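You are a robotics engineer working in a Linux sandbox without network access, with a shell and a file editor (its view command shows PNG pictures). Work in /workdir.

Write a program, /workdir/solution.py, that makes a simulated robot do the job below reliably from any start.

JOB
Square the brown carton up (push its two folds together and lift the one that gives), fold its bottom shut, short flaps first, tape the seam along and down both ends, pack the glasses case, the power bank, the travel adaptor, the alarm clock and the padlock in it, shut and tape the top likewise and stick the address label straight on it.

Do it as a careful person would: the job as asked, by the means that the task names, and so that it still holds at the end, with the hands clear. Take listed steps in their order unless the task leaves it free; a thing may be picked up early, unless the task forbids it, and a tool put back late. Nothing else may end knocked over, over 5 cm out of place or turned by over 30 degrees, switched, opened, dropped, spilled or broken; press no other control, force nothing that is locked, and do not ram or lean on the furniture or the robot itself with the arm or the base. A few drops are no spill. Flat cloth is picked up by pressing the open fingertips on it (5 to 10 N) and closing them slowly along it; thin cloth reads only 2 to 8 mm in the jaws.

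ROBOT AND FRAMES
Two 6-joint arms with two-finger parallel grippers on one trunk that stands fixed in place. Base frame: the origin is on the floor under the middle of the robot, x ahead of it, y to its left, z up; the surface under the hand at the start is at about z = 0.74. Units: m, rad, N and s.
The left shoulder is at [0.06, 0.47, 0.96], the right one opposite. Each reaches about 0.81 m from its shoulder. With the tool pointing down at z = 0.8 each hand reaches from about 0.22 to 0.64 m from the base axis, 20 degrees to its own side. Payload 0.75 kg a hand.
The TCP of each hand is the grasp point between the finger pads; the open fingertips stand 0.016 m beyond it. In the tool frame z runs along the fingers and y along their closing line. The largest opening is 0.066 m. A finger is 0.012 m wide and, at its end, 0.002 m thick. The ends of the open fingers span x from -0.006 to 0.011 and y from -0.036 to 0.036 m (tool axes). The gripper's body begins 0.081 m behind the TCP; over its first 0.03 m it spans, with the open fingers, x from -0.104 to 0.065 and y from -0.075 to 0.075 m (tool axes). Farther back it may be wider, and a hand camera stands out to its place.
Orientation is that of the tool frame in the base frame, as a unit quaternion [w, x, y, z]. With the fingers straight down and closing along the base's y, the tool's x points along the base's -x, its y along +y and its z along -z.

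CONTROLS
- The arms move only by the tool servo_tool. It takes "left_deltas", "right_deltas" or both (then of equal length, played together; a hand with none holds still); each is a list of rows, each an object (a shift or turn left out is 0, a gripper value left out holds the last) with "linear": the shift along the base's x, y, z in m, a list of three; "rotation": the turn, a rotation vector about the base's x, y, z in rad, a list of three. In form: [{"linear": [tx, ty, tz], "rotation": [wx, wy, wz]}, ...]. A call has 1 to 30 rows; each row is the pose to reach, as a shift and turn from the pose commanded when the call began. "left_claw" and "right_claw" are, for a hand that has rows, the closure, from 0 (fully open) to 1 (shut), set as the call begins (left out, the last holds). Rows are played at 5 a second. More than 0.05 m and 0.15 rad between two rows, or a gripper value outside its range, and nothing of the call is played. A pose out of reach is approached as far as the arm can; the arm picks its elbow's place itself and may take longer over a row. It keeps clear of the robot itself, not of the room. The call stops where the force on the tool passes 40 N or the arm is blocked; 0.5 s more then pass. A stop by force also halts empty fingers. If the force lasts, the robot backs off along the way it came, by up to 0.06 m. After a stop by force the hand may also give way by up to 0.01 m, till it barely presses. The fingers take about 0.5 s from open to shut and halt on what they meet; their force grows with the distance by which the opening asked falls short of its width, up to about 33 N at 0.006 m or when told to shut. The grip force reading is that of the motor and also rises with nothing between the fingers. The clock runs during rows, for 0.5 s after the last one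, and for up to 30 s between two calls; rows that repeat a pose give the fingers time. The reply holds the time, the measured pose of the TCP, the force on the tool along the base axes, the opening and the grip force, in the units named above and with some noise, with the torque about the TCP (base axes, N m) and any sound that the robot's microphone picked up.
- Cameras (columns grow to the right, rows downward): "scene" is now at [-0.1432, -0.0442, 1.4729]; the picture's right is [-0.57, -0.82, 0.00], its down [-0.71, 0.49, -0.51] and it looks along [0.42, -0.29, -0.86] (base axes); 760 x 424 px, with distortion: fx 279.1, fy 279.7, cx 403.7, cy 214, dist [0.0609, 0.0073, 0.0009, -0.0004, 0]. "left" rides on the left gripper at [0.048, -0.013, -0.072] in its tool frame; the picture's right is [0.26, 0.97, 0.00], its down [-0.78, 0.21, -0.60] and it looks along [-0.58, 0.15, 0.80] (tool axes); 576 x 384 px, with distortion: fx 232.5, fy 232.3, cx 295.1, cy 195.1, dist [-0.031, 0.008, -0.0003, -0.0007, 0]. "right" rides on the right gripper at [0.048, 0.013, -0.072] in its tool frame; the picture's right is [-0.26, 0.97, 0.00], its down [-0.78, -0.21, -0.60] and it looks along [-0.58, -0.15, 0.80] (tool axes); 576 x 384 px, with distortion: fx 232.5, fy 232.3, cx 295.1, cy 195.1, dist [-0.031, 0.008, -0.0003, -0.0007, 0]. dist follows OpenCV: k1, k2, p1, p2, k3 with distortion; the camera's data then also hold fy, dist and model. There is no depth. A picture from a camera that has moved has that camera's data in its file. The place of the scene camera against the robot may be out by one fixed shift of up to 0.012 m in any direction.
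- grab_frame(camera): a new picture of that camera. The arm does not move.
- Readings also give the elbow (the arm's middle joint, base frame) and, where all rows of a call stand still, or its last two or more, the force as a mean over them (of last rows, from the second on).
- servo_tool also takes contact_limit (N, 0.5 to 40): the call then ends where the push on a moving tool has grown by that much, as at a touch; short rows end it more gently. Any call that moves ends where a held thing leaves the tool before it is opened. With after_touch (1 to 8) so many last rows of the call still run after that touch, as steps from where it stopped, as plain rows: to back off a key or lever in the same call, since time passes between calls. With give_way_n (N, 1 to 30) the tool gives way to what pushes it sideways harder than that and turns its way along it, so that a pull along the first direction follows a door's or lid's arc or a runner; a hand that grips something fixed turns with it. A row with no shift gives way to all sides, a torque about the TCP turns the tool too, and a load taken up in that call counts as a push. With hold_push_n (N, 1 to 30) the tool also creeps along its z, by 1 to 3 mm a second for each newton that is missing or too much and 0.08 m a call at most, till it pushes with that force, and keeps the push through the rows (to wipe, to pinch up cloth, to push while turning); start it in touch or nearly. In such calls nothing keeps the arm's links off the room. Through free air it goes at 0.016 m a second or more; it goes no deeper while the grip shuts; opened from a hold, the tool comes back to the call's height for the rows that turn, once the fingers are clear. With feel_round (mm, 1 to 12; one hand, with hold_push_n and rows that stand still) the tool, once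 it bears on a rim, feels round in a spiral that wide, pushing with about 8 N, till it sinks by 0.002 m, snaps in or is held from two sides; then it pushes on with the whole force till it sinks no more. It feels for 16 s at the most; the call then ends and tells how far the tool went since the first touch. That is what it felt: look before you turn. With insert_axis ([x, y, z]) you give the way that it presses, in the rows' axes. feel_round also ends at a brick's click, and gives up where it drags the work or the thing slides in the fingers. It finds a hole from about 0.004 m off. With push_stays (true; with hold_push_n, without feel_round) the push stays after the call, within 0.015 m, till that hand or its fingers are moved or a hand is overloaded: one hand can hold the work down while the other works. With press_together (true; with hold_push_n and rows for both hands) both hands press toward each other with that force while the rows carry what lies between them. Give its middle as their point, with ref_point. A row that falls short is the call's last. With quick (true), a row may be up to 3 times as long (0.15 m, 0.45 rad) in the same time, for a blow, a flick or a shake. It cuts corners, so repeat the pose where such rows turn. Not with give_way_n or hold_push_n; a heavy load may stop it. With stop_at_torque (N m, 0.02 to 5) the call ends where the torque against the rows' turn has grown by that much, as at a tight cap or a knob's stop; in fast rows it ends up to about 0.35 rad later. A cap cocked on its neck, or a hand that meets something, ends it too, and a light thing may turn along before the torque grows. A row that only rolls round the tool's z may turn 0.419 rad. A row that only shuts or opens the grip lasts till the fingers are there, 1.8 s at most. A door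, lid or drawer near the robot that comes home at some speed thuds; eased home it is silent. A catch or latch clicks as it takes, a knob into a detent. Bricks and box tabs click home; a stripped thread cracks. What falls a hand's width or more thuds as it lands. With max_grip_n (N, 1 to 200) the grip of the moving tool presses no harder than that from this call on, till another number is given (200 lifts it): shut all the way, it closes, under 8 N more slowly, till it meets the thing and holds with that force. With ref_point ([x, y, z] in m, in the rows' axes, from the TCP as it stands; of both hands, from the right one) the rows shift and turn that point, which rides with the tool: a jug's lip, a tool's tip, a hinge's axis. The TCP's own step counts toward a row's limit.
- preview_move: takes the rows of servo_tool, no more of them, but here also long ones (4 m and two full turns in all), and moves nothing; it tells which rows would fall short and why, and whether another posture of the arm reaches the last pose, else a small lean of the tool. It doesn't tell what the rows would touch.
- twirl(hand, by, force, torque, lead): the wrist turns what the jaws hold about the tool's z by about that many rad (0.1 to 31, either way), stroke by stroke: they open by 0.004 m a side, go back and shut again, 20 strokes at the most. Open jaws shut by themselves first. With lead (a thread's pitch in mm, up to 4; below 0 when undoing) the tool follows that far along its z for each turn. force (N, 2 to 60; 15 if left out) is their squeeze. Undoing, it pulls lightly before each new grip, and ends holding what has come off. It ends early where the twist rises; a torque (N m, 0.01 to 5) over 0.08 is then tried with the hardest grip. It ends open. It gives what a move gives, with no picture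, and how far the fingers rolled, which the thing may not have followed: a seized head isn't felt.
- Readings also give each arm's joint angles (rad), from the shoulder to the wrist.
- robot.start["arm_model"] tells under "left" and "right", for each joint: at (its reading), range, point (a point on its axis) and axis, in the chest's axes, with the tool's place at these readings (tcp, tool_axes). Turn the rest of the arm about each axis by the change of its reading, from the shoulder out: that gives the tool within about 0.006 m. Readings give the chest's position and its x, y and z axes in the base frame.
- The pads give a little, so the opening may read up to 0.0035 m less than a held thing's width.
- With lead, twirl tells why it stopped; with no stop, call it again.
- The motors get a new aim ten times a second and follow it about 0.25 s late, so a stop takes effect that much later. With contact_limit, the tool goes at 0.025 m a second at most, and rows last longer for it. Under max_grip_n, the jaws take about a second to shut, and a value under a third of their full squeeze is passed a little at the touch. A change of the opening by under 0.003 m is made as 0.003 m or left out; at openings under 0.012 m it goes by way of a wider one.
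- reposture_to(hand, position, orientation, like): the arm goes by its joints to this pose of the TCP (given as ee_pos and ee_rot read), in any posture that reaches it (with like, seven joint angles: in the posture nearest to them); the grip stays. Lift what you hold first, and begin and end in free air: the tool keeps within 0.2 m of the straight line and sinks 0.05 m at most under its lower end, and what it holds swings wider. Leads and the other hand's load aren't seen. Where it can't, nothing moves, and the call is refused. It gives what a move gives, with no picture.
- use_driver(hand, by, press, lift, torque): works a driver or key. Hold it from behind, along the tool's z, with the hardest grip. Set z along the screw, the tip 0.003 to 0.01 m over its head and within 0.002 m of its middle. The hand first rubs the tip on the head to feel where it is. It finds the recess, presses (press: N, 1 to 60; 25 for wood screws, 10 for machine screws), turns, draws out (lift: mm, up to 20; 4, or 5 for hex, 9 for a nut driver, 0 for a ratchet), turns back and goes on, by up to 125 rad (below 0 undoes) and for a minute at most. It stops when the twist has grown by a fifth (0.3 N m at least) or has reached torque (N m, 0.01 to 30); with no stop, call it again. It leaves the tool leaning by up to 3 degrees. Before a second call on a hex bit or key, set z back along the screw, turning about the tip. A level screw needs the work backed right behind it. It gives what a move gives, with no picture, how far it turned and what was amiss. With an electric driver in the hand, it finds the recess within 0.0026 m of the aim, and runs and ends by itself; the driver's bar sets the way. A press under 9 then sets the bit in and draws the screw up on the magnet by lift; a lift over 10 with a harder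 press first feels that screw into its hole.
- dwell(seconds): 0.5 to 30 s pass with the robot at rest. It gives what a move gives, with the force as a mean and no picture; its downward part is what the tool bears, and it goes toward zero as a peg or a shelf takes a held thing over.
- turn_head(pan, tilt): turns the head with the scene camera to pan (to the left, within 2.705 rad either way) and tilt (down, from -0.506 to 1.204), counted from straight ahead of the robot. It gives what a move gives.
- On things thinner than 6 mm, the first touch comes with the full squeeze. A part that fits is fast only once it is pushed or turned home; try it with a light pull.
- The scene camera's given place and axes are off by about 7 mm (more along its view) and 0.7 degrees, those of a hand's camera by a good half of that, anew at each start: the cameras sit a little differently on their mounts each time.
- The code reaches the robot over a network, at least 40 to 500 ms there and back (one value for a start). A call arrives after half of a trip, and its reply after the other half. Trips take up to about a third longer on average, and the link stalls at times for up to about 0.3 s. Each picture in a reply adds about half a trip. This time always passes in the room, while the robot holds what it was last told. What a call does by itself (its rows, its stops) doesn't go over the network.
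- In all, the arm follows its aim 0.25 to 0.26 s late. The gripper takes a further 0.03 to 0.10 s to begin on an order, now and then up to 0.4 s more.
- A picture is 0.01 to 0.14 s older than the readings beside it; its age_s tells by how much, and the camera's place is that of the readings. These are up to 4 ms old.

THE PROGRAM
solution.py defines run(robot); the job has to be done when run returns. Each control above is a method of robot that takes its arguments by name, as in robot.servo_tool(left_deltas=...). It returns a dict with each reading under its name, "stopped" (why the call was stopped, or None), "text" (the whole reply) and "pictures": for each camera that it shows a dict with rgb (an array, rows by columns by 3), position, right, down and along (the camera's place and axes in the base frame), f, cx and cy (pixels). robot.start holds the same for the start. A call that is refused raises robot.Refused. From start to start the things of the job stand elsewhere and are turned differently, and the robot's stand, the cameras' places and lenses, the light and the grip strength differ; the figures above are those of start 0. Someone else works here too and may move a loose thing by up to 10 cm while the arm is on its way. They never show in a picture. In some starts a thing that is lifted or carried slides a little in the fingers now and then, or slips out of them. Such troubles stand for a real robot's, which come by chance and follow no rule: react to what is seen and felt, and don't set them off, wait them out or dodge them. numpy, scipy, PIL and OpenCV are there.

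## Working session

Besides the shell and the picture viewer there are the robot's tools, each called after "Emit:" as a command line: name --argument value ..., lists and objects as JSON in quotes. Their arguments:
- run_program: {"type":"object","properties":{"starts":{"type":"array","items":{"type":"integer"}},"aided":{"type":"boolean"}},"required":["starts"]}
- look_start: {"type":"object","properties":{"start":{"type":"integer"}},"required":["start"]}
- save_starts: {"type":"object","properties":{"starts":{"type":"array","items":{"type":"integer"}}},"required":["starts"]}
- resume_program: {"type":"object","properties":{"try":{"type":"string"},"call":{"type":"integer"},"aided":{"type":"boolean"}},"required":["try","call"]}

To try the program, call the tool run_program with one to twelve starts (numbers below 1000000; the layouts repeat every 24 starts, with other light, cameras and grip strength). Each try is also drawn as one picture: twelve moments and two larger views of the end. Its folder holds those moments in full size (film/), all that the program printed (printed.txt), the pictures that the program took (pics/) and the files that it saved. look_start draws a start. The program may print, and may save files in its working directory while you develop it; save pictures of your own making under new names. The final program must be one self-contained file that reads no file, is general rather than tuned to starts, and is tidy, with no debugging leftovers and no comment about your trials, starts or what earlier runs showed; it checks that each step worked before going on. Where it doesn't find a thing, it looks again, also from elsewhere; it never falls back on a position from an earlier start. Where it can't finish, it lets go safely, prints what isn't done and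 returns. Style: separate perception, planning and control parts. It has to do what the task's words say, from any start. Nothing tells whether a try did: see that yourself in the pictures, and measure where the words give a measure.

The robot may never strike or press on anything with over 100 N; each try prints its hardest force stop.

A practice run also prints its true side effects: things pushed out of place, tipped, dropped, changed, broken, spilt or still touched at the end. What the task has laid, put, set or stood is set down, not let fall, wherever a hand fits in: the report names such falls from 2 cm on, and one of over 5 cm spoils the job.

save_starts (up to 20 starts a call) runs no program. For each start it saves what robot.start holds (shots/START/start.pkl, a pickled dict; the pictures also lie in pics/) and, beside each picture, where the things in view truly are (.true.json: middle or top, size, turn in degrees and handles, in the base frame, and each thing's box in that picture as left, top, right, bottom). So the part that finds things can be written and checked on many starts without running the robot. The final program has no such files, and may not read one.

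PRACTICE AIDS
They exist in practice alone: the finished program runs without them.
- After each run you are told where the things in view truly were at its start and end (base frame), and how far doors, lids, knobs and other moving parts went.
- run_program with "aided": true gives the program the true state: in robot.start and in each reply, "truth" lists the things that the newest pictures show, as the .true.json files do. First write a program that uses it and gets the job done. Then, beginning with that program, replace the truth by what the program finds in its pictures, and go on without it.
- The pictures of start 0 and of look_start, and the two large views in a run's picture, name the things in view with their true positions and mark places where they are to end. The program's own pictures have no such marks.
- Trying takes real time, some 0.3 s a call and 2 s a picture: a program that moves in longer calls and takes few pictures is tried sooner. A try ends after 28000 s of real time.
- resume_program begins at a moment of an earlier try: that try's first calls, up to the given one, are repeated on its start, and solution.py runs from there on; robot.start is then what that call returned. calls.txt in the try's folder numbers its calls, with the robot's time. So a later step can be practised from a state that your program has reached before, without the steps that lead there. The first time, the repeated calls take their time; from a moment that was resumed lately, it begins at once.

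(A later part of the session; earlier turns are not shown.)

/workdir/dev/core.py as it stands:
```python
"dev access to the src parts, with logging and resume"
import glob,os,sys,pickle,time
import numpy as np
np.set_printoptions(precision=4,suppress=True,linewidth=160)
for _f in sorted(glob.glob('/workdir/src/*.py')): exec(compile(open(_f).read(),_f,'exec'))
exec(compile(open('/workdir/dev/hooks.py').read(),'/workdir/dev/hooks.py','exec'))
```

```bash
cd /workdir && cat dev/steps.py dev/gun.py dev/exp_sq.py dev/exp_stand4.py
```

```text
from gun import *
def close(b,ztop,pose=None):
    HL,HR=b.h['left'],b.h['right']; S={}
    def look():
        b.see(); c,w=pose(b) if pose else boxpose(b,ztop); Y=Rz(D(w)); S.update(c=c,Y=Y,W=Y[:,0],U=Y[:,1]); print(c,w); return c,Y,Y[:,0],Y[:,1]
    c,Y,W,U=look()
    def flap(sg,a,r,out=0):
        a=D(a); return c+U*sg*0.1267-Z*0.0035+r*(-sg*np.sin(a)*U+np.cos(a)*Z)+(0.0018+out)*(sg*np.cos(a)*U+np.sin(a)*Z)
    def ns(sg,a): a=D(a); return -(sg*np.cos(a)*U+np.sin(a)*Z)
    def P(sg,a,out=0): return at(flap(sg,a,0.06,out+0.003),Y@tool(-90*sg,np.interp(a,(0,90,125),(35,45,53)),0))
    b.jump('left',*P(1,0,0.04),then=[P(1,122)]); b.jump('right',*P(-1,0,0.04),then=[P(-1,122)])
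    b.move(left=P(1,0),right=P(-1,0),v=0.05)
    for a in (8,20,40,60,80,100,122):
        HL.F=ns(1,a)*6; HR.F=ns(-1,a)*6; b.move(left=P(1,a),right=P(-1,a),v=0.05)
    b.wait(5); b.see(); HL.F=HR.F=Z*0
    b.move(left=[P(1,95),P(1,70),P(1,70,0.03)],right=[P(-1,95),P(-1,70),P(-1,70,0.03)],v=0.06)
    b.move(left=(HL.dp+Z*0.03+U*0.11,None),right=(HR.dp+Z*0.08,None),claw={'left':0.4},v=0.08)
    c,Y,W,U=look()
    def FK(h): return at(c-W*0.005+Z*(h-0.0017),Y@tool(0,76,0))
    b.jump('right',*FK(0.11),then=[FK(0)]); b.move(right=FK(0.045),v=0.06); b.pic('right'); HR.F=-Z*5; b.move(right=FK(-0.008),v=0.03); b.pic('right')
    c,Y,W,U=look()
    def lf(sg,a,r,out): a=D(a); return c+W*sg*0.0995+r*(-sg*np.sin(a)*W+np.cos(a)*Z)+(0.0018+out)*(sg*np.cos(a)*W+np.sin(a)*Z)
    def nf(sg,a): a=D(a); return -(sg*np.cos(a)*W+np.sin(a)*Z)
    def FL(sg,a,u=0.10): return at(lf(sg,a,0.08,-0.0017)+U*(u+0.003),rv(-U*sg*D(a))@Y@tool(-90,15,0))
    def FF(sg,a,t): return nf(sg,a)*6+(sg*np.sin(D(a))*W-np.cos(D(a))*Z)*t*np.cos(D(a))
    def pinch(sg):
        b.jump('left',*FL(sg,0,0.165),then=[FL(sg,0),FL(sg,40),FL(sg,78)]); b.move(left=FL(sg,0,0.15),claw={'left':0.4}); b.move(left=FL(sg,0),v=0.05)
        b.grip('left',1,6,max_grip_n=20)
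    pinch(1)
    for a in (10,22,35,48): HL.F=FF(1,a,9); b.move(left=FL(1,a),v=0.03)
    HR.F=Z*0; b.move(right=[(HR.dp+Z*0.05,None),(HR.dp+Z*0.14-W*0.03,None),(HR.dp+Z*0.14-W*0.03-U*0.1,None)],v=0.08); b.see()
    HL.F=FF(1,78,8); b.move(left=[FL(1,64),FL(1,78)],v=0.03); b.wait(4)
    HL.F=nf(1,78)*3; b.grip('left',0.75,3); HL.F=Z*0; b.move(left=[FL(1,60),FL(1,45),FL(1,45,0.165)],v=0.05); c,Y,W,U=look()
    pinch(-1); HL.F=-Z*12; b.grip('left',1,4)
    for a in (10,22,35,55,78): HL.F=FF(-1,a,13); b.move(left=FL(-1,a),v=0.03)
    c,Y,W,U=look()
    def FR(a,out=0): return at(lf(-1,a,0.06,out+0.003)-U*0.02,Y@tool(0,60,0))
    p,R=FR(78,0.05); b.jump('right',p+Z*0.04,R,then=[FR(90)]); b.move(right=[(p,R),FR(78)],v=0.06); HR.F=nf(-1,78)*5; b.grip('right',0,3)
    HL.F=Z*0; b.grip('left',0.75,3); b.move(left=FL(-1,78,0.17),v=0.05)
    HR.F=-Z*15; b.move(right=FR(90),v=0.015); c,Y,W,U=look()
    def HS(a,out=0): return at(lf(1,a,np.interp(a,(40,90),(0.075,0.066)),out+0.003)+U*0.09-W*0.0335,Y@tool(-90,45,0))
    p,R=HS(37,0.025); b.jump('left',p+U*0.06+Z*0.02,R,then=[HS(90)]); b.move(left=(p,R),claw={'left':0}); b.move(left=HS(37),v=0.04)
    for a in (55,72,90): HL.F=nf(1,a)*6-Z*1.5; b.move(left=HS(a),v=0.04)
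    HL.F=-Z*20; b.grip('left',0,6); HR.F=Z*0; b.move(right=(HR.dp+Z*0.1-W*0.05,None),v=0.06); look()
    b.jump('right',A(0.4,-0.55,0.98),DOWN)
def gunpick(b,P,yaw,lean=44):
    HR=b.h['right']; Q=Rz(D(yaw)); G=Gun(A(-0.037,-0.017,-0.007),lean,180); O=np.zeros(3)
    p,R=G.hand(P,Q,O)
    q=min(ik('right',p,R),key=lambda q:abs(q[3]-1.5)+abs(q[5]-1.2)); up=p-R[:,2]*0.03+Z*0.06
    b.jump('right',up+Z*0.05,R,like=near('right',up+Z*0.05,R,q)); b.move(right=(up,R),claw={'right':0}); b.pic('right')
    b.move(right=[(p-R[:,2]*0.03,R),(p,R)],v=0.05); b.grip('right',1,6,max_grip_n=200); b.pic('right')
    HR.load=(0.37,G.R.T@(A(0.03,0,0)-G.g)); b.move(right=(p+Z*0.12,R),v=0.1); b.pic('right'); b.see('scene','gun')
    return G
def tape(b,G,c,w,N=6.5,skip=False):
    HL,HR=b.h['left'],b.h['right']; Y=Rz(D(w)); W,U=Y[:,0],Y[:,1]; RH=G.R.T@(RHO-G.g); HR.Fat=RH; off=np.zeros(3)
    def T(u,z,th): return G.hand(c+off+U*u+Z*z,Qt(Y,th))
    def where(): r=HR.p+HR.R@RH-c; print('      roller u,w,z',(A(r@U,r@W,r[2])*1000).round(0),'tz',round(HR.t@HR.R[:,2],2),HR.open); return r
    def go(u,z,th,F,v=0.04,L=None):
        HR.F=F
        if L is None: b.move(right=T(u,z,th),v=v,w=0.35,quiet=True)
        else: HL.F=L; b.move(right=T(u,z,th),left=(None,None),v=v,w=0.35,quiet=True)
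        print(b.n,end=''); return where()
    if skip=='tools': return T,go
    if not skip:
        b.glide('right',*T(-0.2,-0.03,55),like=D([-24,34,85,77,73,-55])); where(); b.see('scene','gun'); b.pic('right')
        go(-0.152,-0.05,55,Z*0); go(-0.1405,-0.05,55,U*N,0.01); r=go(-0.1405,-0.049,55,U*N,0.002); off+=U*np.clip(r@U+0.1405,-0.008,0.008)
        go(-0.1405,-0.028,53,U*N+Z); go(-0.1405,-0.008,45,U*N+Z); b.see('scene','gun')
        go(-0.140,0.006,32,U*3+Z); go(-0.132,0.013,20,U*2.5); go(-0.12,0.012,8,U*1.5-Z*2.5); go(-0.11,0.012,0,U*1.5-Z*N); r=go(-0.09,0.012,-6,U*1.5-Z*N); off+=Z*np.clip(r[2]-0.012,-0.006,0.006); b.see('scene','gun'); b.pic('left')
        go(-0.04,0.012,-9,U*1.5-Z*N); go(0.02,0.012,-12,U*1.5-Z*N); b.see('scene','gun'); b.pic('left')
        HL.F=Z*0; b.grip('left',0,8)
        p,R=at(c+U*0.108+W*0.078+Z*0.002,Y@tool(-112,28,0))
        b.move(left=[(HL.dp+Z*0.025+U*0.01,None),(p+Z*0.02,R),(p,R)],claw={'left':0.65},v=0.06); HL.F=-Z*24; b.grip('left',0.65,10); b.see('scene','gun'); b.pic('left')
    go(0.06,0.012,-18,U*1.5-Z*N,0.025); go(0.09,0.012,-26,U*1.5-Z*N,0.025); go(0.117,0.012,-33,U-Z*N,0.02)
    go(0.12,0.012,-45,-Z*2); go(0.136,0.012,-60,Z*0); go(0.143,-0.002,-63,Z*0,0.02,-Z*24+U*2); go(0.141,-0.012,-63,-U*2,0.02,-Z*24+U*4)
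    for f in (5,7,9,11,13):
        go(0.1405,-0.012-f*0.0001,-63,-U*f-Z*1.5,0.0004)
        if 'heard: rip' in b.last['text']: break
    b.see('scene','gun')
    for z in (-0.024,-0.036,-0.048,-0.058): go(0.1405,z,-63,-U*(f+2)-Z*1.5,0.02)
    b.see('scene','gun')
    for th in range(-45,-15,7):
        go(0.1405,-0.052,th,-U*3.5,0.06,-Z*24+U*2)
        if 'snap' in b.last['text']: break
    go(0.175,-0.045,th,Z*0,L=-Z*20); b.move(right=[T(0.175,0.06,-35),T(-0.1,0.08,0),T(-0.25,0.08,30)],v=0.12); HL.F=Z*0; b.grip('left',0.65,8)
    b.move(left=[(HL.dp+Z*0.04+U*0.03,None),(c+U*0.23+Z*0.06,Y@tool(-90,25,0))]); b.pic('left'); b.see('scene','gun')
def seam(b,c,w,cam='scene',name='seam'):
    Y=Rz(D(w)); p=b.pic(cam)
    top=planeview(p,c,-Y[:,1],-Y[:,0],(-0.16,0.16),(-0.05,0.05),0.0005,0.02)
    cv2.imwrite(f'my/{b.n:03d}_{name}.png',top)
def gunback(b,G,P,yaw):
    HR=b.h['right']; Q=Rz(D(yaw)); O=np.zeros(3); p,R=G.hand(P,Q,O); HR.Fat=O
    q=min(ik('right',p,R),key=lambda q:abs(q[3]-1.5)+abs(q[5]-1.2))
    b.glide('right',p+Z*0.1,R,like=near('right',p+Z*0.1,R,q)); b.see('scene','gun')
    b.move(right=[(p+Z*0.015,R)],v=0.08); b.move(right=[(p-Z*0.003,R)],v=0.02); b.see('scene','gun'); HR.load=None
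    b.grip('right',0.3,5); b.move(right=[(p-R[:,2]*0.03+Z*0.01,R),(p-R[:,2]*0.03+Z*0.12,R)],v=0.08); b.see('scene','gun')
def flip(b,c,w,push=0.04,F=9):
    HL,HR=b.h['left'],b.h['right']; Y=Rz(D(w)); W,U=Y[:,0],Y[:,1]; c=A(c[0],c[1],0.882)
    def H(sg,ctr,a,gap=0.0): 
        pitch=np.interp(a,(110,180),(0,16))
        return at(ctr+U*sg*(0.1285+gap),rv(-U*D(a-180))@Y@tool(-90*sg,pitch,0))
    c1=c+U*push
    seq=[(0,0.895),(20,0.925),(45,0.935),(70,0.93),(100,0.90),(130,0.885),(155,0.865),(180,0.83),(180,0.805),(180,0.793)]
    path=lambda sg:[H(sg,A(c1[0],c1[1],z),a) for a,z in seq]
    b.jump('left',*H(1,c1,0,0.03),then=path(1)); b.jump('right',*H(-1,c,0,0.035),then=path(-1))
    b.move(left=H(1,c1,0,0.012),right=H(-1,c,0,0.03),claw={'left':0,'right':0}); b.pic('right'); b.move(right=H(-1,c1,0),v=0.03); b.move(left=H(1,c1,0),v=0.03)
    HL.F=-U*F; HR.F=U*F; b.move(left=(None,None),right=(None,None)); b.rows({k:[(b.h[k].dp,b.h[k].dR)]*4 for k in SH}); b.see()
    for i,(l,r) in enumerate(zip(path(1),path(-1))):
        b.move(left=l,right=r,v=0.06,w=0.5)
        if i%2: b.see()
    HL.F=HR.F=Z*0; b.rows({k:[(b.h[k].dp,b.h[k].dR)]*4 for k in SH})
    b.move(left=(HL.dp+U*0.04+Z*0.02,None),right=(HR.dp-U*0.04+Z*0.02,None)); b.see()
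from lib import *
RHO=A(0.143,-0.048,0)
class Gun:
    def __init__(s,g=A(-0.05,-0.017,-0.007),lean=10,roll=0): s.g=g; s.R=tool(0,90-lean,roll)
    def hand(s,pt,Q,ref=RHO): return (pt+Q@(s.g-ref),Q@s.R)
def Qt(Y,th):
    W,U=Y[:,0],Y[:,1]; x=np.sin(D(th))*U-np.cos(D(th))*Z; return np.column_stack([x,np.cross(-W,x),-W])
def drawgun(pic,p,R,G):
    im=np.ascontiguousarray(pic['rgb'][:,:,::-1]); Q=R@G.R.T; P=p-Q@G.g; t=np.linspace(0,2*np.pi,60)
    def poly(L,c): cv2.polylines(im,[np.int32(project(pic,P+np.array(L)@Q.T)*16)],True,c,1,cv2.LINE_AA,4)
    for c,r in(((0.040,0.011),0.053),((0.143,-0.048),0.012)):
        poly([(c[0]+r*np.cos(a),c[1]+r*np.sin(a),0.026) for a in t],(0,255,0))
    return im
import sys; sys.path.insert(0,'/workdir/dev')
from lib import *
def run(robot):
    b=begin(robot,(22,12)); HL,HR=b.h['left'],b.h['right']
    b.see('scene','adaptor'); b.see('left','adaptor')
    t=b.truth['travel adaptor']; 
    for p,R,q in ((A(*t['centre'])+Z*0.002,tool(t['yaw']+90,55),A(0.59,0.33,0.762)),(A(0.427,0.128,0.762),tool(3,80),A(0.36,0.26,0.763))):
        b.jump('left',p+Z*0.07,R); b.move(left=(p,R),v=0.06); b.grip('left',1,4)
        if q[0]<0.4: R2=tool(-87,80)
        else: R2=R
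        r=b.move(left=[(p+Z*0.07,R),(q+Z*0.07,R2),(q,R2)],v=0.12)
        if r['stopped']: return
        b.grip('left',0,3); b.move(left=(q+Z*0.09,R2))
        break
    c=A(0.497,-0.145,0.7435); U=A(0,1,0); W=A(1,0,0)
    RL=tool(-68,53,-90); RR=tool(90,85); eR=A(-0.006,0,0.016)
    b.grip('left',1)
    pr=c-U*0.318; RV=tool(90,90)
    b.jump('right',*at(pr+A(0,-0.008,0.08),RV,eR)); b.move(right=at(pr-U*0.008+Z*0.002,RV,eR),v=0.06)
    c=c+U*0.025; pl=c+U*0.1245-W*0.02+A(0,0,-0.0015); pr=c-U*0.318
    b.move(right=at(pr-U*0.003,RR,eR),v=0.04); b.see()
    b.jump('left',*at(pl+A(0,0.01,0.08),RL)); 
    b.move(left=at(pl+U*0.008,RL),v=0.06); b.see()
    HL.F=A(0,-18,-1); HR.F=A(0,18,0); b.rows({'left':[at(pl,RL)]*9,'right':[at(pr,RR,eR)]*9}); b.see()
    def R_(a):
        p=c-U*0.1215+0.1965*(-np.cos(D(a))*U+np.sin(D(a))*Z)-0.0065*Z
        return at(p,tool(90,85+15*np.clip((a-20)/40,0,1)),eR)
    def L_(a):
        f=np.clip((a-45)/45,0,1); return at(pl,tool(-68,53-10*f,-90))
    a0=2
    for a,F,V in ((8,18,0),(14,15,1),(25,10,1.5),(45,6,2),(70,4,3),(85,3,4)):
        HL.F=A(0,-F,-1); HR.F=A(0,F,-V); aa=np.linspace(a0,a,4)[1:]; a0=a
        b.move(left=[L_(x) for x in aa],right=[R_(x) for x in aa],v=0.05); b.see()
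        if b.truth['brown carton left wall']['now']<4: return
import sys; sys.path.insert(0,'/workdir/dev')
from lib import *
def run(robot):
    b=begin(robot,(31,89)); HL,HR=b.h['left'],b.h['right']
    c=A(0.498,-0.117,0.7435); Y=Rz(D(2)); U=Y[:,1]; W=Y[:,0]; a=95.7
    def wall(sg,a,s,out=0): a=D(a); return c+U*sg*0.1215+s*(-np.cos(a)*U+np.sin(a)*Z)+sg*(0.0035+out)*(np.sin(a)*U+np.cos(a)*Z)
    s=0.12; RL=Y@tool(-90,0,90); RR=Y@tool(90,0,0)
    m=c+Z*0.095; pl=wall(1,90,s)-m; pr=wall(-1,90,s)-m
    def both(t,z):
        Q=rv(U*D(t)); f=t/90; Yw=Rz(D(18*f)); p=A(m[0]-0.04*f,m[1]-0.05*f,z)
        return at(p+Yw@Q@pl,Yw@Q@RL),at(p+Yw@Q@pr,Yw@Q@RR),Yw@U
    T=((0,0.86),(25,0.905),(50,0.925),(75,0.912),(90,0.895),(90,0.883)); P=[both(*t) for t in T]
    b.rows({'left':[(HL.dp,HL.dR)]*3,'right':[(HR.dp,HR.dR)]*3},{'left':0,'right':0})
    b.jump('left',*at(wall(1,a,s,0.05),RL),then=[p[0] for p in P]); b.jump('right',*at(wall(-1,a,s,0.05),RR),then=[p[1] for p in P])
    b.move(left=at(wall(1,a,s,0.005),RL),right=at(wall(-1,a,s,0.005),RR),v=0.05); b.see()
    HL.F=-U*10+Z*0.6; HR.F=U*10+Z*0.6; b.rows({'left':[at(wall(1,90,s),RL)]*5,'right':[at(wall(-1,90,s),RR)]*5}); b.see()
    for l,r,U2 in P:
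        HL.F=-U2*10+Z*0.6; HR.F=U2*10+Z*0.6; b.move(left=l,right=r,v=0.05); b.see()
    HL.F=HR.F=A(0,0,0)
    for i in range(2): b.move(left=(HL.dp+U2*0.02,None),right=(HR.dp-U2*0.02,None),v=0.03); b.see()
```

```bash
cd /workdir && cat dev/lib.py; cat solution.py
```

```text
import numpy as np, pickle, os, time, json, cv2
from scipy.spatial.transform import Rotation as Rot
np.set_printoptions(precision=4,suppress=True,linewidth=160)
A=lambda *v: np.array(v,float)
def unit(v): v=np.asarray(v,float); return v/np.linalg.norm(v)
def rv(v): return Rot.from_rotvec(v).as_matrix()
def Rx(a): return rv([a,0,0])
def Ry(a): return rv([0,a,0])
def Rz(a): return rv([0,0,a])
def logR(R): return Rot.from_matrix(R).as_rotvec()
def q_of(R):
    x,y,z,w=Rot.from_matrix(R).as_quat(); return [float(w),float(x),float(y),float(z)]
def R_of(q): return Rot.from_quat([q[1],q[2],q[3],q[0]]).as_matrix()
def frame(z,yhint):
    z=unit(z); y=np.array(yhint,float); y=unit(y-z*(y@z))
    return np.column_stack([np.cross(y,z),y,z])
def framex(z,xhint):
    z=unit(z); x=np.array(xhint,float); x=unit(x-z*(x@z))
    return np.column_stack([x,np.cross(z,x),z])
D=np.radians
SH={'left':A(0.06,0.47,0.96),'right':A(0.06,-0.47,0.96)}
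SG={'left':A(-1,1,1,-1,1,-1),'right':A(1,1,1,1,1,1)}
LO=A(-3.05433,-1.81514,0.03491,-3.05433,-1.8326,-3.05433); HI=A(3.05433,1.22173,3.10669,3.05433,2.19911,3.05433)
LT=0.1997
def fk(h,q,full=False):
    q=np.asarray(q)*SG[h]
    R1=Rz(q[0]); R2=R1@Ry(q[1]); e=SH[h]+R2@A(0.0596,0,0.3); R3=R2@Ry(q[2]); w=e+R3@A(0,0,0.3)
    R4=R3@Rz(q[3]); R5=R4@Ry(q[4]); R=R5@Rz(q[5]); p=w+R@A(0,0,LT)
    if full: return p,R,e,w,[R1,R2,R3,R4,R5]
    return p,R
def ik(h,p,R):
    "all in-range solutions"
    w=p-R[:,2]*LT-SH[h]; q0=np.arctan2(w[1],w[0]); r=np.hypot(w[0],w[1]); d=np.hypot(r,w[2])
    L1=np.hypot(0.0596,0.3); a=np.arctan2(0.0596,0.3)
    c=(d*d-L1*L1-0.09)/(2*L1*0.3)
    if abs(c)>1: return []
    b=np.arccos(c); q2=b+a; q1=np.arctan2(r,w[2])-np.arctan2(0.3*np.sin(b),L1+0.3*np.cos(b))-a
    M=(Rz(q0)@Ry(q1+q2)).T@R
    out=[]
    for s in (1,-1):
        q4=s*np.arccos(np.clip(M[2,2],-1,1)); q3=np.arctan2(s*M[1,2],s*M[0,2]); q5=np.arctan2(s*M[2,1],-s*M[2,0])
        q=A(q0,q1,q2,q3,q4,q5)*SG[h]
        if np.all(q>LO) and np.all(q<HI): out.append(q)
    return out
def q7(q): return [float(x) for x in (q[0],q[1],0,q[2],q[3],q[4],q[5])]
def q6(q): return A(q[0],q[1],q[3],q[4],q[5],q[6])
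def jaxes(h,q):
    p,R,e,w,Rs=fk(h,q,True); s=SG[h]
    ax=[A(0,0,1),Rs[0][:,1],Rs[1][:,1],Rs[2][:,2],Rs[3][:,1],R[:,2]]; pt=[SH[h],SH[h],e,w,w,w]
    return p,R,e,w,np.array([a*x for a,x in zip(ax,s)]),np.array(pt)
def gtorque(h,q,load=None):
    p,R,e,w,ax,pt=jaxes(h,q)
    ms=[(0.8,SH[h]+(e-SH[h])*0.7,2),(0.32,e+(w-e)*0.35,3),(0.41,e+(w-e)*0.83,4),(0.115,w+R[:,2]*0.047,5),(0.55,w+R@A(-0.012,0,0.1),6)]
    if load: ms.append((load[0],p+R@load[1],6))
    t=np.zeros(6)
    for m,c,n in ms: t[:n]+=(np.cross(c-pt[:n],A(0,0,-9.81*m))*ax[:n]).sum(1)
    return t
SAG=A(0.011,0.003,0.0026,0.013,0.013,0.03); COMP=A(0.011,0.0038,0.0044,0.013,0.013,0.096)
def near(h,p,R,q):
    s=ik(h,p,R)
    if not s: raise ValueError(f'no ik {h} {p} {R[:,2]}')
    return min(s,key=lambda x:np.abs(x-q).sum())
def branch(k,poses,q0):
    best=[]
    for q in ik(k,*poses[0]):
        qq=q; m=9
        for (p0,R0),(p1,R1) in zip(poses,poses[1:]):
            for f in np.linspace(0,1,9)[1:]:
                S=ik(k,p0+f*(p1-p0),rv(f*logR(R1@R0.T))@R0)
                q2=min(S,key=lambda x:np.abs(x-qq).sum()) if S else qq+9
                m=min(m,(q2-LO).min(),(HI-q2).min(),1.2-np.abs(q2-qq).max()); qq=q2
        best.append((min(m,0.15)-0.001*np.abs(q-q0).sum(),q))
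    if not best: raise ValueError(f'no ik {k} {poses[0]}')
    m,q=max(best,key=lambda x:x[0])
    if m<0: import sys; sys.stderr.write(f'no clean branch {k} {m}\n')
    return q
OFF14={'right':D([-1.38,-0.1,0.1,4.5,-0.42,-0.15]),'left':D([-0.05,0.05,-0.35,-0.34,0.67,-2.4])}
MOUNT14={'right':np.r_[D([-0.41,-0.37,0.13]),0.0047,0.0001,-0.0033],'left':np.r_[D([-0.14,-0.25,0.33]),0,-0.0003,0.0044]}
class Hand: pass
class Bot:
    def __init__(s,robot,state=None):
        s.r=robot; s.h={k:Hand() for k in SH}; s.n=0; s.truth={}; s.log=[]; s.heard=[]; s.clock=0; s.vars={}
        for k in SH: s.h[k].off=OFF14[k]
        if state: s.load(state)
        else:
            s.take(robot.start)
            for k,h in s.h.items():
                h.cp,h.cR=h.rp.copy(),h.rR.copy(); h.dp,h.dR=h.p,h.R; h.dq=h.q+h.off; h.dir=np.zeros(6); h.load=None
    def load(s,state):
        d=pickle.load(open(state,'rb')); s.n=d['n']; s.truth=d['truth']; s.vars=d['vars']; s.clock=d['clock']
        for k in SH: s.h[k].__dict__.update(d[k])
    def save(s):
        os.makedirs('st',exist_ok=True)
        pickle.dump({'n':s.n,'truth':s.truth,'vars':s.vars,'clock':s.clock,**{k:s.h[k].__dict__ for k in SH}},open(f'st/{s.n}.pkl','wb'))
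    def take(s,r):
        for t in r.get('truth',[]): s.truth[t['name']]=dict(t,n=s.n)
        s.last=r
        if 'left_ee_pos' not in r: return
        s.clock=r['clock']
        for k,h in s.h.items():
            h.q=q6(r[k+'_joint angles']); h.rp=A(*r[k+'_ee_pos']); h.rR=R_of(r[k+'_ee_rot']); p0,R0=fk(k,h.q); h.p,h.R=fk(k,h.q+h.off); h.p=h.p+h.rp-p0; h.f=A(*r[k+'_wrist_force']); h.t=A(*r[k+'_ft_torque'])
            h.open=r[k+'_opening']; h.grip=r[k+'_gripper_force']
    def call(s,name,**kw):
        s.n+=1
        try: r=getattr(s.r,name)(**kw)
        except s.r.Refused as e:
            print('REFUSED',name,e); s.save(); raise
        s.take(r)
        for l in r['text'].split('\n'):
            if l.startswith('heard') or 'leant' in l: print('   >>',s.n,l); s.heard.append((s.n,l))
        return r
    def show(s,hs,tag=''):
        for k in hs:
            h=s.h[k]; print(f'[{s.n} t={s.clock}] {tag} {k[0]} p={h.p.round(3)} err={((h.p-h.dp)*1000).round(1)} rerr={np.degrees(logR(h.R@h.dR.T)).round(1)} f={h.f} op={h.open} g={h.grip}'+(f' STOP {s.last["stopped"]}' if s.last.get('stopped') else ''))
        for l in s.last['text'].split('\n'):
            if not l.startswith(('heard','stops so far','clock','left_','right_','chest','head','left joints','right joints')): print('   >>',l)
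    def aim(s,k,p,R,q=None):
        h=s.h[k]; q=near(k,p,R,h.dq) if q is None else q
        h.dir=np.clip(h.dir+(q-h.dq)/0.003,-1,1); h.dq=q; h.dp,h.dR=p,R
        g=gtorque(k,q,h.load); fr=A(2,5+1.3*abs(g[1]),3+1.3*abs(g[2]),3,3,3)*1e-3*0.85
        g0=gtorque(k,q); qc=q-h.off-SAG*g0-COMP*(g-g0)+fr*h.dir
        F=getattr(h,'F',None)
        if F is not None:
            h.Fn=getattr(h,'Fn',np.zeros(3)); d=F-h.Fn; h.Fn=h.Fn+d*min(1,getattr(h,'Frate',2.5)/(np.linalg.norm(d)+1e-9))
            _,_,_,_,ax,pt=jaxes(k,q); qc=qc+COMP*(np.cross(p+R@getattr(h,'Fat',np.zeros(3))-pt,h.Fn)*ax).sum(1)
        return qc
    def jump(s,k,p,R,like=None,then=[]):
        p=A(*p); h=s.h[k]
        if then: like=branch(k,[(p,R)]+then,h.dq)
        qc=s.aim(k,p,R,like); cp,cR=fk(k,qc)
        r=s.call('reposture_to',hand=k,position=cp.tolist(),orientation=q_of(cR),like=q7(qc))
        h.cp,h.cR=cp,cR; s.show([k],'jump'); s.save(); return r
    def glide(s,k,p,R,like=None,then=[],v=0.15,w=0.6):
        h=s.h[k]; q=branch(k,[(p,R)]+then,h.dq) if then else near(k,p,R,h.dq if like is None else like); q0=h.dq
        P=[fk(k,q0+t*(q-q0)) for t in np.linspace(0,1,41)]
        T=max(max(np.linalg.norm(a[0]-c[0])/v,np.linalg.norm(logR(a[1]@c[1].T))/w) for a,c in zip(P,P[1:]))*40
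        n=int(np.ceil(max(T,np.abs(q-q0).max()/0.8)/0.2))
        r=s.rows({k:[fk(k,q0+t*(q-q0)) for t in np.linspace(0,1,n+1)[1:]]}); print('   glide dq',np.degrees(h.q+h.off-q).round(1)); return r
    def rows(s,paths,claw={},quiet=False,**kw):
        "paths: hand -> list of poses (one per row)"
        n=max(len(v) for v in paths.values())
        for i in range(0,n,30):
            a=dict(kw)
            for k,v in paths.items():
                h=s.h[k]; v=[fk(k,s.aim(k,A(*p),R)) for p,R in (v+[v[-1]]*(n-len(v)))[i:i+30]]
                a[k+'_deltas']=[{'linear':(p-h.cp).tolist(),'rotation':logR(R@h.cR.T).tolist()} for p,R in v]
                if k in claw and i==0: a[k+'_claw']=float(claw[k])
                h.np_,h.nR=v[-1]
            r=s.call('servo_tool',**a)
            for k in paths: h=s.h[k]; h.cp,h.cR=A(*h.np_),h.nR
            if not quiet or r['stopped']: s.show(paths,'rows')
            if r['stopped']:
                for k in paths:
                    h=s.h[k]; h.dp,h.dR,h.dq=h.p,h.R,h.q+h.off; h.dir=np.zeros(6); h.cp,h.cR=h.rp,h.rR; h.Fn=np.zeros(3)
            s.save()
            if r['stopped']: break
        return r
    def move(s,left=None,right=None,v=0.15,w=0.6,claw={},**kw):
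        "each hand: a pose or list of way poses; (p,None) keeps the turn"
        W={k:(x if isinstance(x,list) else [x]) for k,x in (('left',left),('right',right)) if x is not None}
        m=max(len(x) for x in W.values()); cur={k:(s.h[k].dp,s.h[k].dR) for k in W}
        dense={k:[cur[k]] for k in W}; T=[0]
        for j in range(m):
            t=1e-4
            for k in W:
                p,R=W[k][min(j,len(W[k])-1)]; p0,R0=dense[k][-1]
                p=p0 if p is None else A(*p); R=R0 if R is None else R
                dense[k].append((p,R)); t=max(t,np.linalg.norm(p-p0)/v,np.linalg.norm(logR(R@R0.T))/w)
            T.append(T[-1]+t)
        n=max(1,int(np.ceil(T[-1]/0.2))); paths={k:[] for k in W}
        for t in np.linspace(0,T[-1],n+1)[1:]:
            j=min(np.searchsorted(T,t),m); f=(t-T[j-1])/(T[j]-T[j-1])
            for k in W:
                (p0,R0),(p1,R1)=dense[k][j-1],dense[k][j]
                paths[k].append((p0+f*(p1-p0),rv(f*logR(R1@R0.T))@R0))
        return s.rows(paths,claw,**kw)
    def grip(s,k,c,n=3,**kw):
        h=s.h[k]; return s.rows({k:[(h.dp,h.dR)]*n},{k:c},**kw)
    def pic(s,c,tag=None):
        r=s.call('grab_frame',camera=c); s.save(); p=dict(r['pictures'][c])
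        if c in SH:
            h=s.h[c]; p0,R0=fk(c,h.q); p1,R1=fk(c,h.q+h.off); m=MOUNT14[c]; Q=R1@rv(m[:3])@R0.T; p['raw']={a:p[a] for a in('position','right','down','along')}
            p['position']=p1+R1@(R0.T@(p['position']-p0)+m[3:])
            for a in('right','down','along'): p[a]=Q@p[a]
        os.makedirs('my',exist_ok=True)
        name=f'my/{s.n:03d}_{c}'+(f'_{tag}' if tag else '')
        cv2.imwrite(name+'.png',p['rgb'][:,:,::-1]); pickle.dump({'pic':p,'truth':r.get('truth'),'hands':{k:dict(s.h[k].__dict__) for k in SH}},open(name+'.pkl','wb'))
        return p
    def head(s,pan,tilt):
        s.call('turn_head',pan=pan,tilt=tilt); s.save()
    def wait(s,t):
        s.call('dwell',seconds=t); s.save()
    def carton(s,*only):
        out=[]; o2=[]
        for n,t in s.truth.items():
            if t['n']!=s.n: continue
            if 'now' in t: out.append(f"{n.replace('brown carton ','').replace(' flap','').replace(' wall','').replace(' bottom','B').replace(' top','T')}={t['now']:g}")
            elif n=='brown carton' or any(o in n for o in only) or ('tape' in n and 'gun' not in n): o2.append(f"{n.split()[-1]} {t.get('centre',t.get('top'))} yaw {t.get('yaw')} tilt {t.get('tilt')}")
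        print('    T',' '.join(sorted(out)),'|','; '.join(o2))
    def see(s,c='scene',*only):
        s.pic(c); s.carton(*only)
def project(pic,P):
    P=np.atleast_2d(P)-pic['position']; x=P@pic['right']; y=P@pic['down']; z=P@pic['along']; x=x/z; y=y/z
    k1,k2,p1,p2,k3=pic['dist']; r2=x*x+y*y; g=1+k1*r2+k2*r2*r2+k3*r2**3
    return np.stack([pic['cx']+pic['f']*(x*g+2*p1*x*y+p2*(r2+2*x*x)),pic['cy']+pic['fy']*(y*g+p1*(r2+2*y*y)+2*p2*x*y)],1)
def rays(pic,uv):
    K=np.array([[pic['f'],0,pic['cx']],[0,pic['fy'],pic['cy']],[0,0,1]])
    n=cv2.undistortPoints(np.asarray(uv,float).reshape(-1,1,2),K,np.asarray(pic['dist'],float)).reshape(-1,2)
    return n[:,:1]*pic['right']+n[:,1:]*pic['down']+pic['along']
def onz(pic,uv,z):
    d=rays(pic,uv); return pic['position']+d*((z-pic['position'][2])/d[:,2])[:,None]
def planeview(pic,o,ex,ey,rx,ry,res=0.0005,grid=0.02):
    xs=np.arange(rx[0],rx[1],res); ys=np.arange(ry[0],ry[1],res); X,Y=np.meshgrid(xs,ys)
    uv=project(pic,o+X.reshape(-1,1)*ex+Y.reshape(-1,1)*ey).astype(np.float32).reshape(*X.shape,2)
    im=cv2.remap(np.ascontiguousarray(pic['rgb'][:,:,::-1]),uv[...,0],uv[...,1],cv2.INTER_CUBIC)
    if grid:
        g=im.copy()
        for v in np.arange(np.ceil(rx[0]/grid),rx[1]/grid)*grid:
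            u=int(round((v-rx[0])/res)); cv2.line(g,(u,0),(u,im.shape[0]),(0,255,255),1); cv2.putText(im,f'{v*100:.0f}',(u+2,10),0,0.38,(0,0,255),1)
        for v in np.arange(np.ceil(ry[0]/grid),ry[1]/grid)*grid:
            u=int(round((v-ry[0])/res)); cv2.line(g,(0,u),(im.shape[1],u),(0,255,255),1); cv2.putText(im,f'{v*100:.0f}',(0,u-2),0,0.38,(0,0,255),1)
        im=cv2.addWeighted(im,0.75,g,0.25,0)
    return im

def begin(robot,state=None):
    import sys,glob
    sys.stdout=open('log.txt','w',buffering=1)
    if state: state=glob.glob(f'/workdir/runs/{state[0]:03d}_*/st/{state[1]}.pkl')[0]
    return Bot(robot,state)
DOWN=frame([0,0,-1],[0,1,0])
TIP=A(0.0037,0,0.016); Z=A(0,0,1)
def at(p,R,t=TIP): return (p-R@t,R)
def aimz(head,pitch): return A(np.cos(D(head))*np.cos(D(pitch)),np.sin(D(head))*np.cos(D(pitch)),-np.sin(D(pitch)))
def tool(head,pitch,roll=0):
    "z heading/pitch below horizontal; roll 0: closing axis level, D405 up"
    return Rz(D(head))@Ry(D(90+pitch))@Rz(D(roll))
def boxpose(b,z):
    t=b.truth['brown carton']; w=t['yaw']+90
    Y=Rz(D(w)); c=A(*t['centre'])+Y[:,0]*0.0995; c[2]=z; return c,w
import sys; sys.path.insert(0,'/workdir/dev')
from core import *
ITEM={'glasses case':(0.14,0.052,0.034,0),'power bank':(0.092,0.048,0.022,0),'travel adaptor':(0.048,0.048,0.038,0),'alarm clock':(0.056,0.054,0.025,0),'padlock':(0.064,0.038,0.018,90)}
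def fr(name):
    t=Dev.truth[name]; f=Frame(*t['centre'][:2],t['yaw']+ITEM[name][3]); return f.moved(w=-0.013) if name=='padlock' else f
def blk(name,f): l,w,h,_=ITEM[name]; return Block(f,(-l/2,l/2),(-w/2,w/2),(0,0.74+h))
def G(f,y,pitch): R=f.tool(y,pitch); return f.at(0,0,0.761)-R[:,0]*0.0037,R
def pick(r,k,name,prefer=None):
    f=fr(name); opts=[]
    for y in (0,180)+((90,-90) if 'adaptor' in name else ()):
        for pitch in (90,75,60,45,105,120):
            g=G(f,y,pitch); s,path=best_postures(k,[shifted(g,Z*0.06),g],r.arms[k].posture)
            if s>0.03: opts.append((abs(pitch-90)*20+(abs(path[0][5]) if prefer is None else abs(wrap(f.yaw+y-prefer))),y,pitch))
    _,y,pitch=min(opts); g=G(f,y,pitch); print(name,k,y,pitch)
    r.travel(k,shifted(g,Z*0.06),then=[g],claw=0); r.move(speed=0.05,**{k:g}); r.grip(k,1,6,max_grip_n=200); r.blocks.pop(name,None)
    l,w,h,_=ITEM[name]; r.arms[k].held=np.array([np.r_[g[1].T@(f.at(a,0,0.74+h/2)-g[0]),0.025] for a in (-l/2+0.02,0,l/2-0.02)])
    r.move(speed=0.08,**{k:shifted(g,Z*0.06)}); return f,y,pitch
def upright():
    l,r=Dev.truth['brown carton left wall'],Dev.truth['brown carton right wall']; a,b=vec(*l['centre']),vec(*r['centre']); return Frame(*((a+b)/2)[:2],heading(a-b)-90)
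def stow(r,name,lane,u,side,tilt):
    see(r,'scene',name); box=upright(); print(box); r.blocks['carton']=Block(box,(-.102,.102),(-.13,.13),(0,0.94)); fl=0.7475
    R=turn(-box.U,15*lane)@turn(box.W,tilt*side)@box.tool(-90*side,90)
    z=0.0275+ITEM[name][0]/4*sin(tilt); ent=box.at(lane*0.024,side*(0.02+0.09*sin(tilt)),fl); p=box.at(lane*0.046,u,fl+z)-R[:,0]*0.0037
    r.travel('right',(ent+Z*0.245,R),then=[(p,R)])
    r.move(right=(ent+Z*0.075,R)); r.move(right=[(p+Z*0.04,R),(p,R)],speed=0.06); see(r,'right',name); r.grip('right',0,5); r.right.held=np.zeros((0,4))
    r.move(right=[(p-R[:,2]*0.035,R),(ent+Z*0.08,R)],speed=0.08); r.move(right=(ent+Z*0.225,R)); see(r,'right',name)
def run(robot):
    r=begin(robot,(83,318)); L,R=r.left,r.right
    r.blocks['carton']=Block(upright(),(-.102,.102),(-.13,.13),(0,0.94)); r.blocks['feeder']=Block(Frame(0.63,0.168,0),(-.065,.08),(-.06,.06),(0,0.817))
    r.blocks['card']=Block(Frame(0.75,-0.3,0),(-.03,.1),(-.2,.2),(0,1.0)); r.blocks['gun']=Block(Frame(0.524,-0.472,8),(-.15,.155),(-.06,.065),(0,0.8))
    for n in ITEM: r.blocks[n]=blk(n,fr(n))
    r.travel('right',HOME['right'])
    for name,lane,u,side,tilt in (('power bank',1,-0.07,-1,8),('travel adaptor',1,0.008,1,0),('padlock',1,0.072,1,10),('glasses case',-1,-0.042,-1,0),('alarm clock',-1,0.07,1,10)):
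        f,y,pitch=pick(r,'left',name); spot=Frame(0.335,0.025,0)
        spot=max((Frame(0.335,0.025,a) for a in (0,180)),key=lambda s:min(0.2,best_postures('left',[G(s,y,pitch)])[0])-0.001*abs(wrap(s.yaw-f.yaw)))
        g=G(spot,y,pitch); r.travel('left',shifted(g,Z*0.04),then=[g]); r.move(left=g,speed=0.05); r.grip('left',0); L.held=np.zeros((0,4)); r.move(left=shifted(g,Z*0.06)); r.blocks[name]=blk(name,spot)
        r.travel('left',HOME['left']); 
        c=spot.moved(w=0.013) if name=='padlock' else spot; Dev.truth[name].update(centre=[c.x,c.y,0],yaw=spot.yaw-ITEM[name][3]); see(r,'scene',name)
        pick(r,'right',name,prefer=0 if side>0 else 180); stow(r,name,lane,u,side,tilt)
    r.travel('right',HOME['right']); see(r,'scene',*ITEM)
```

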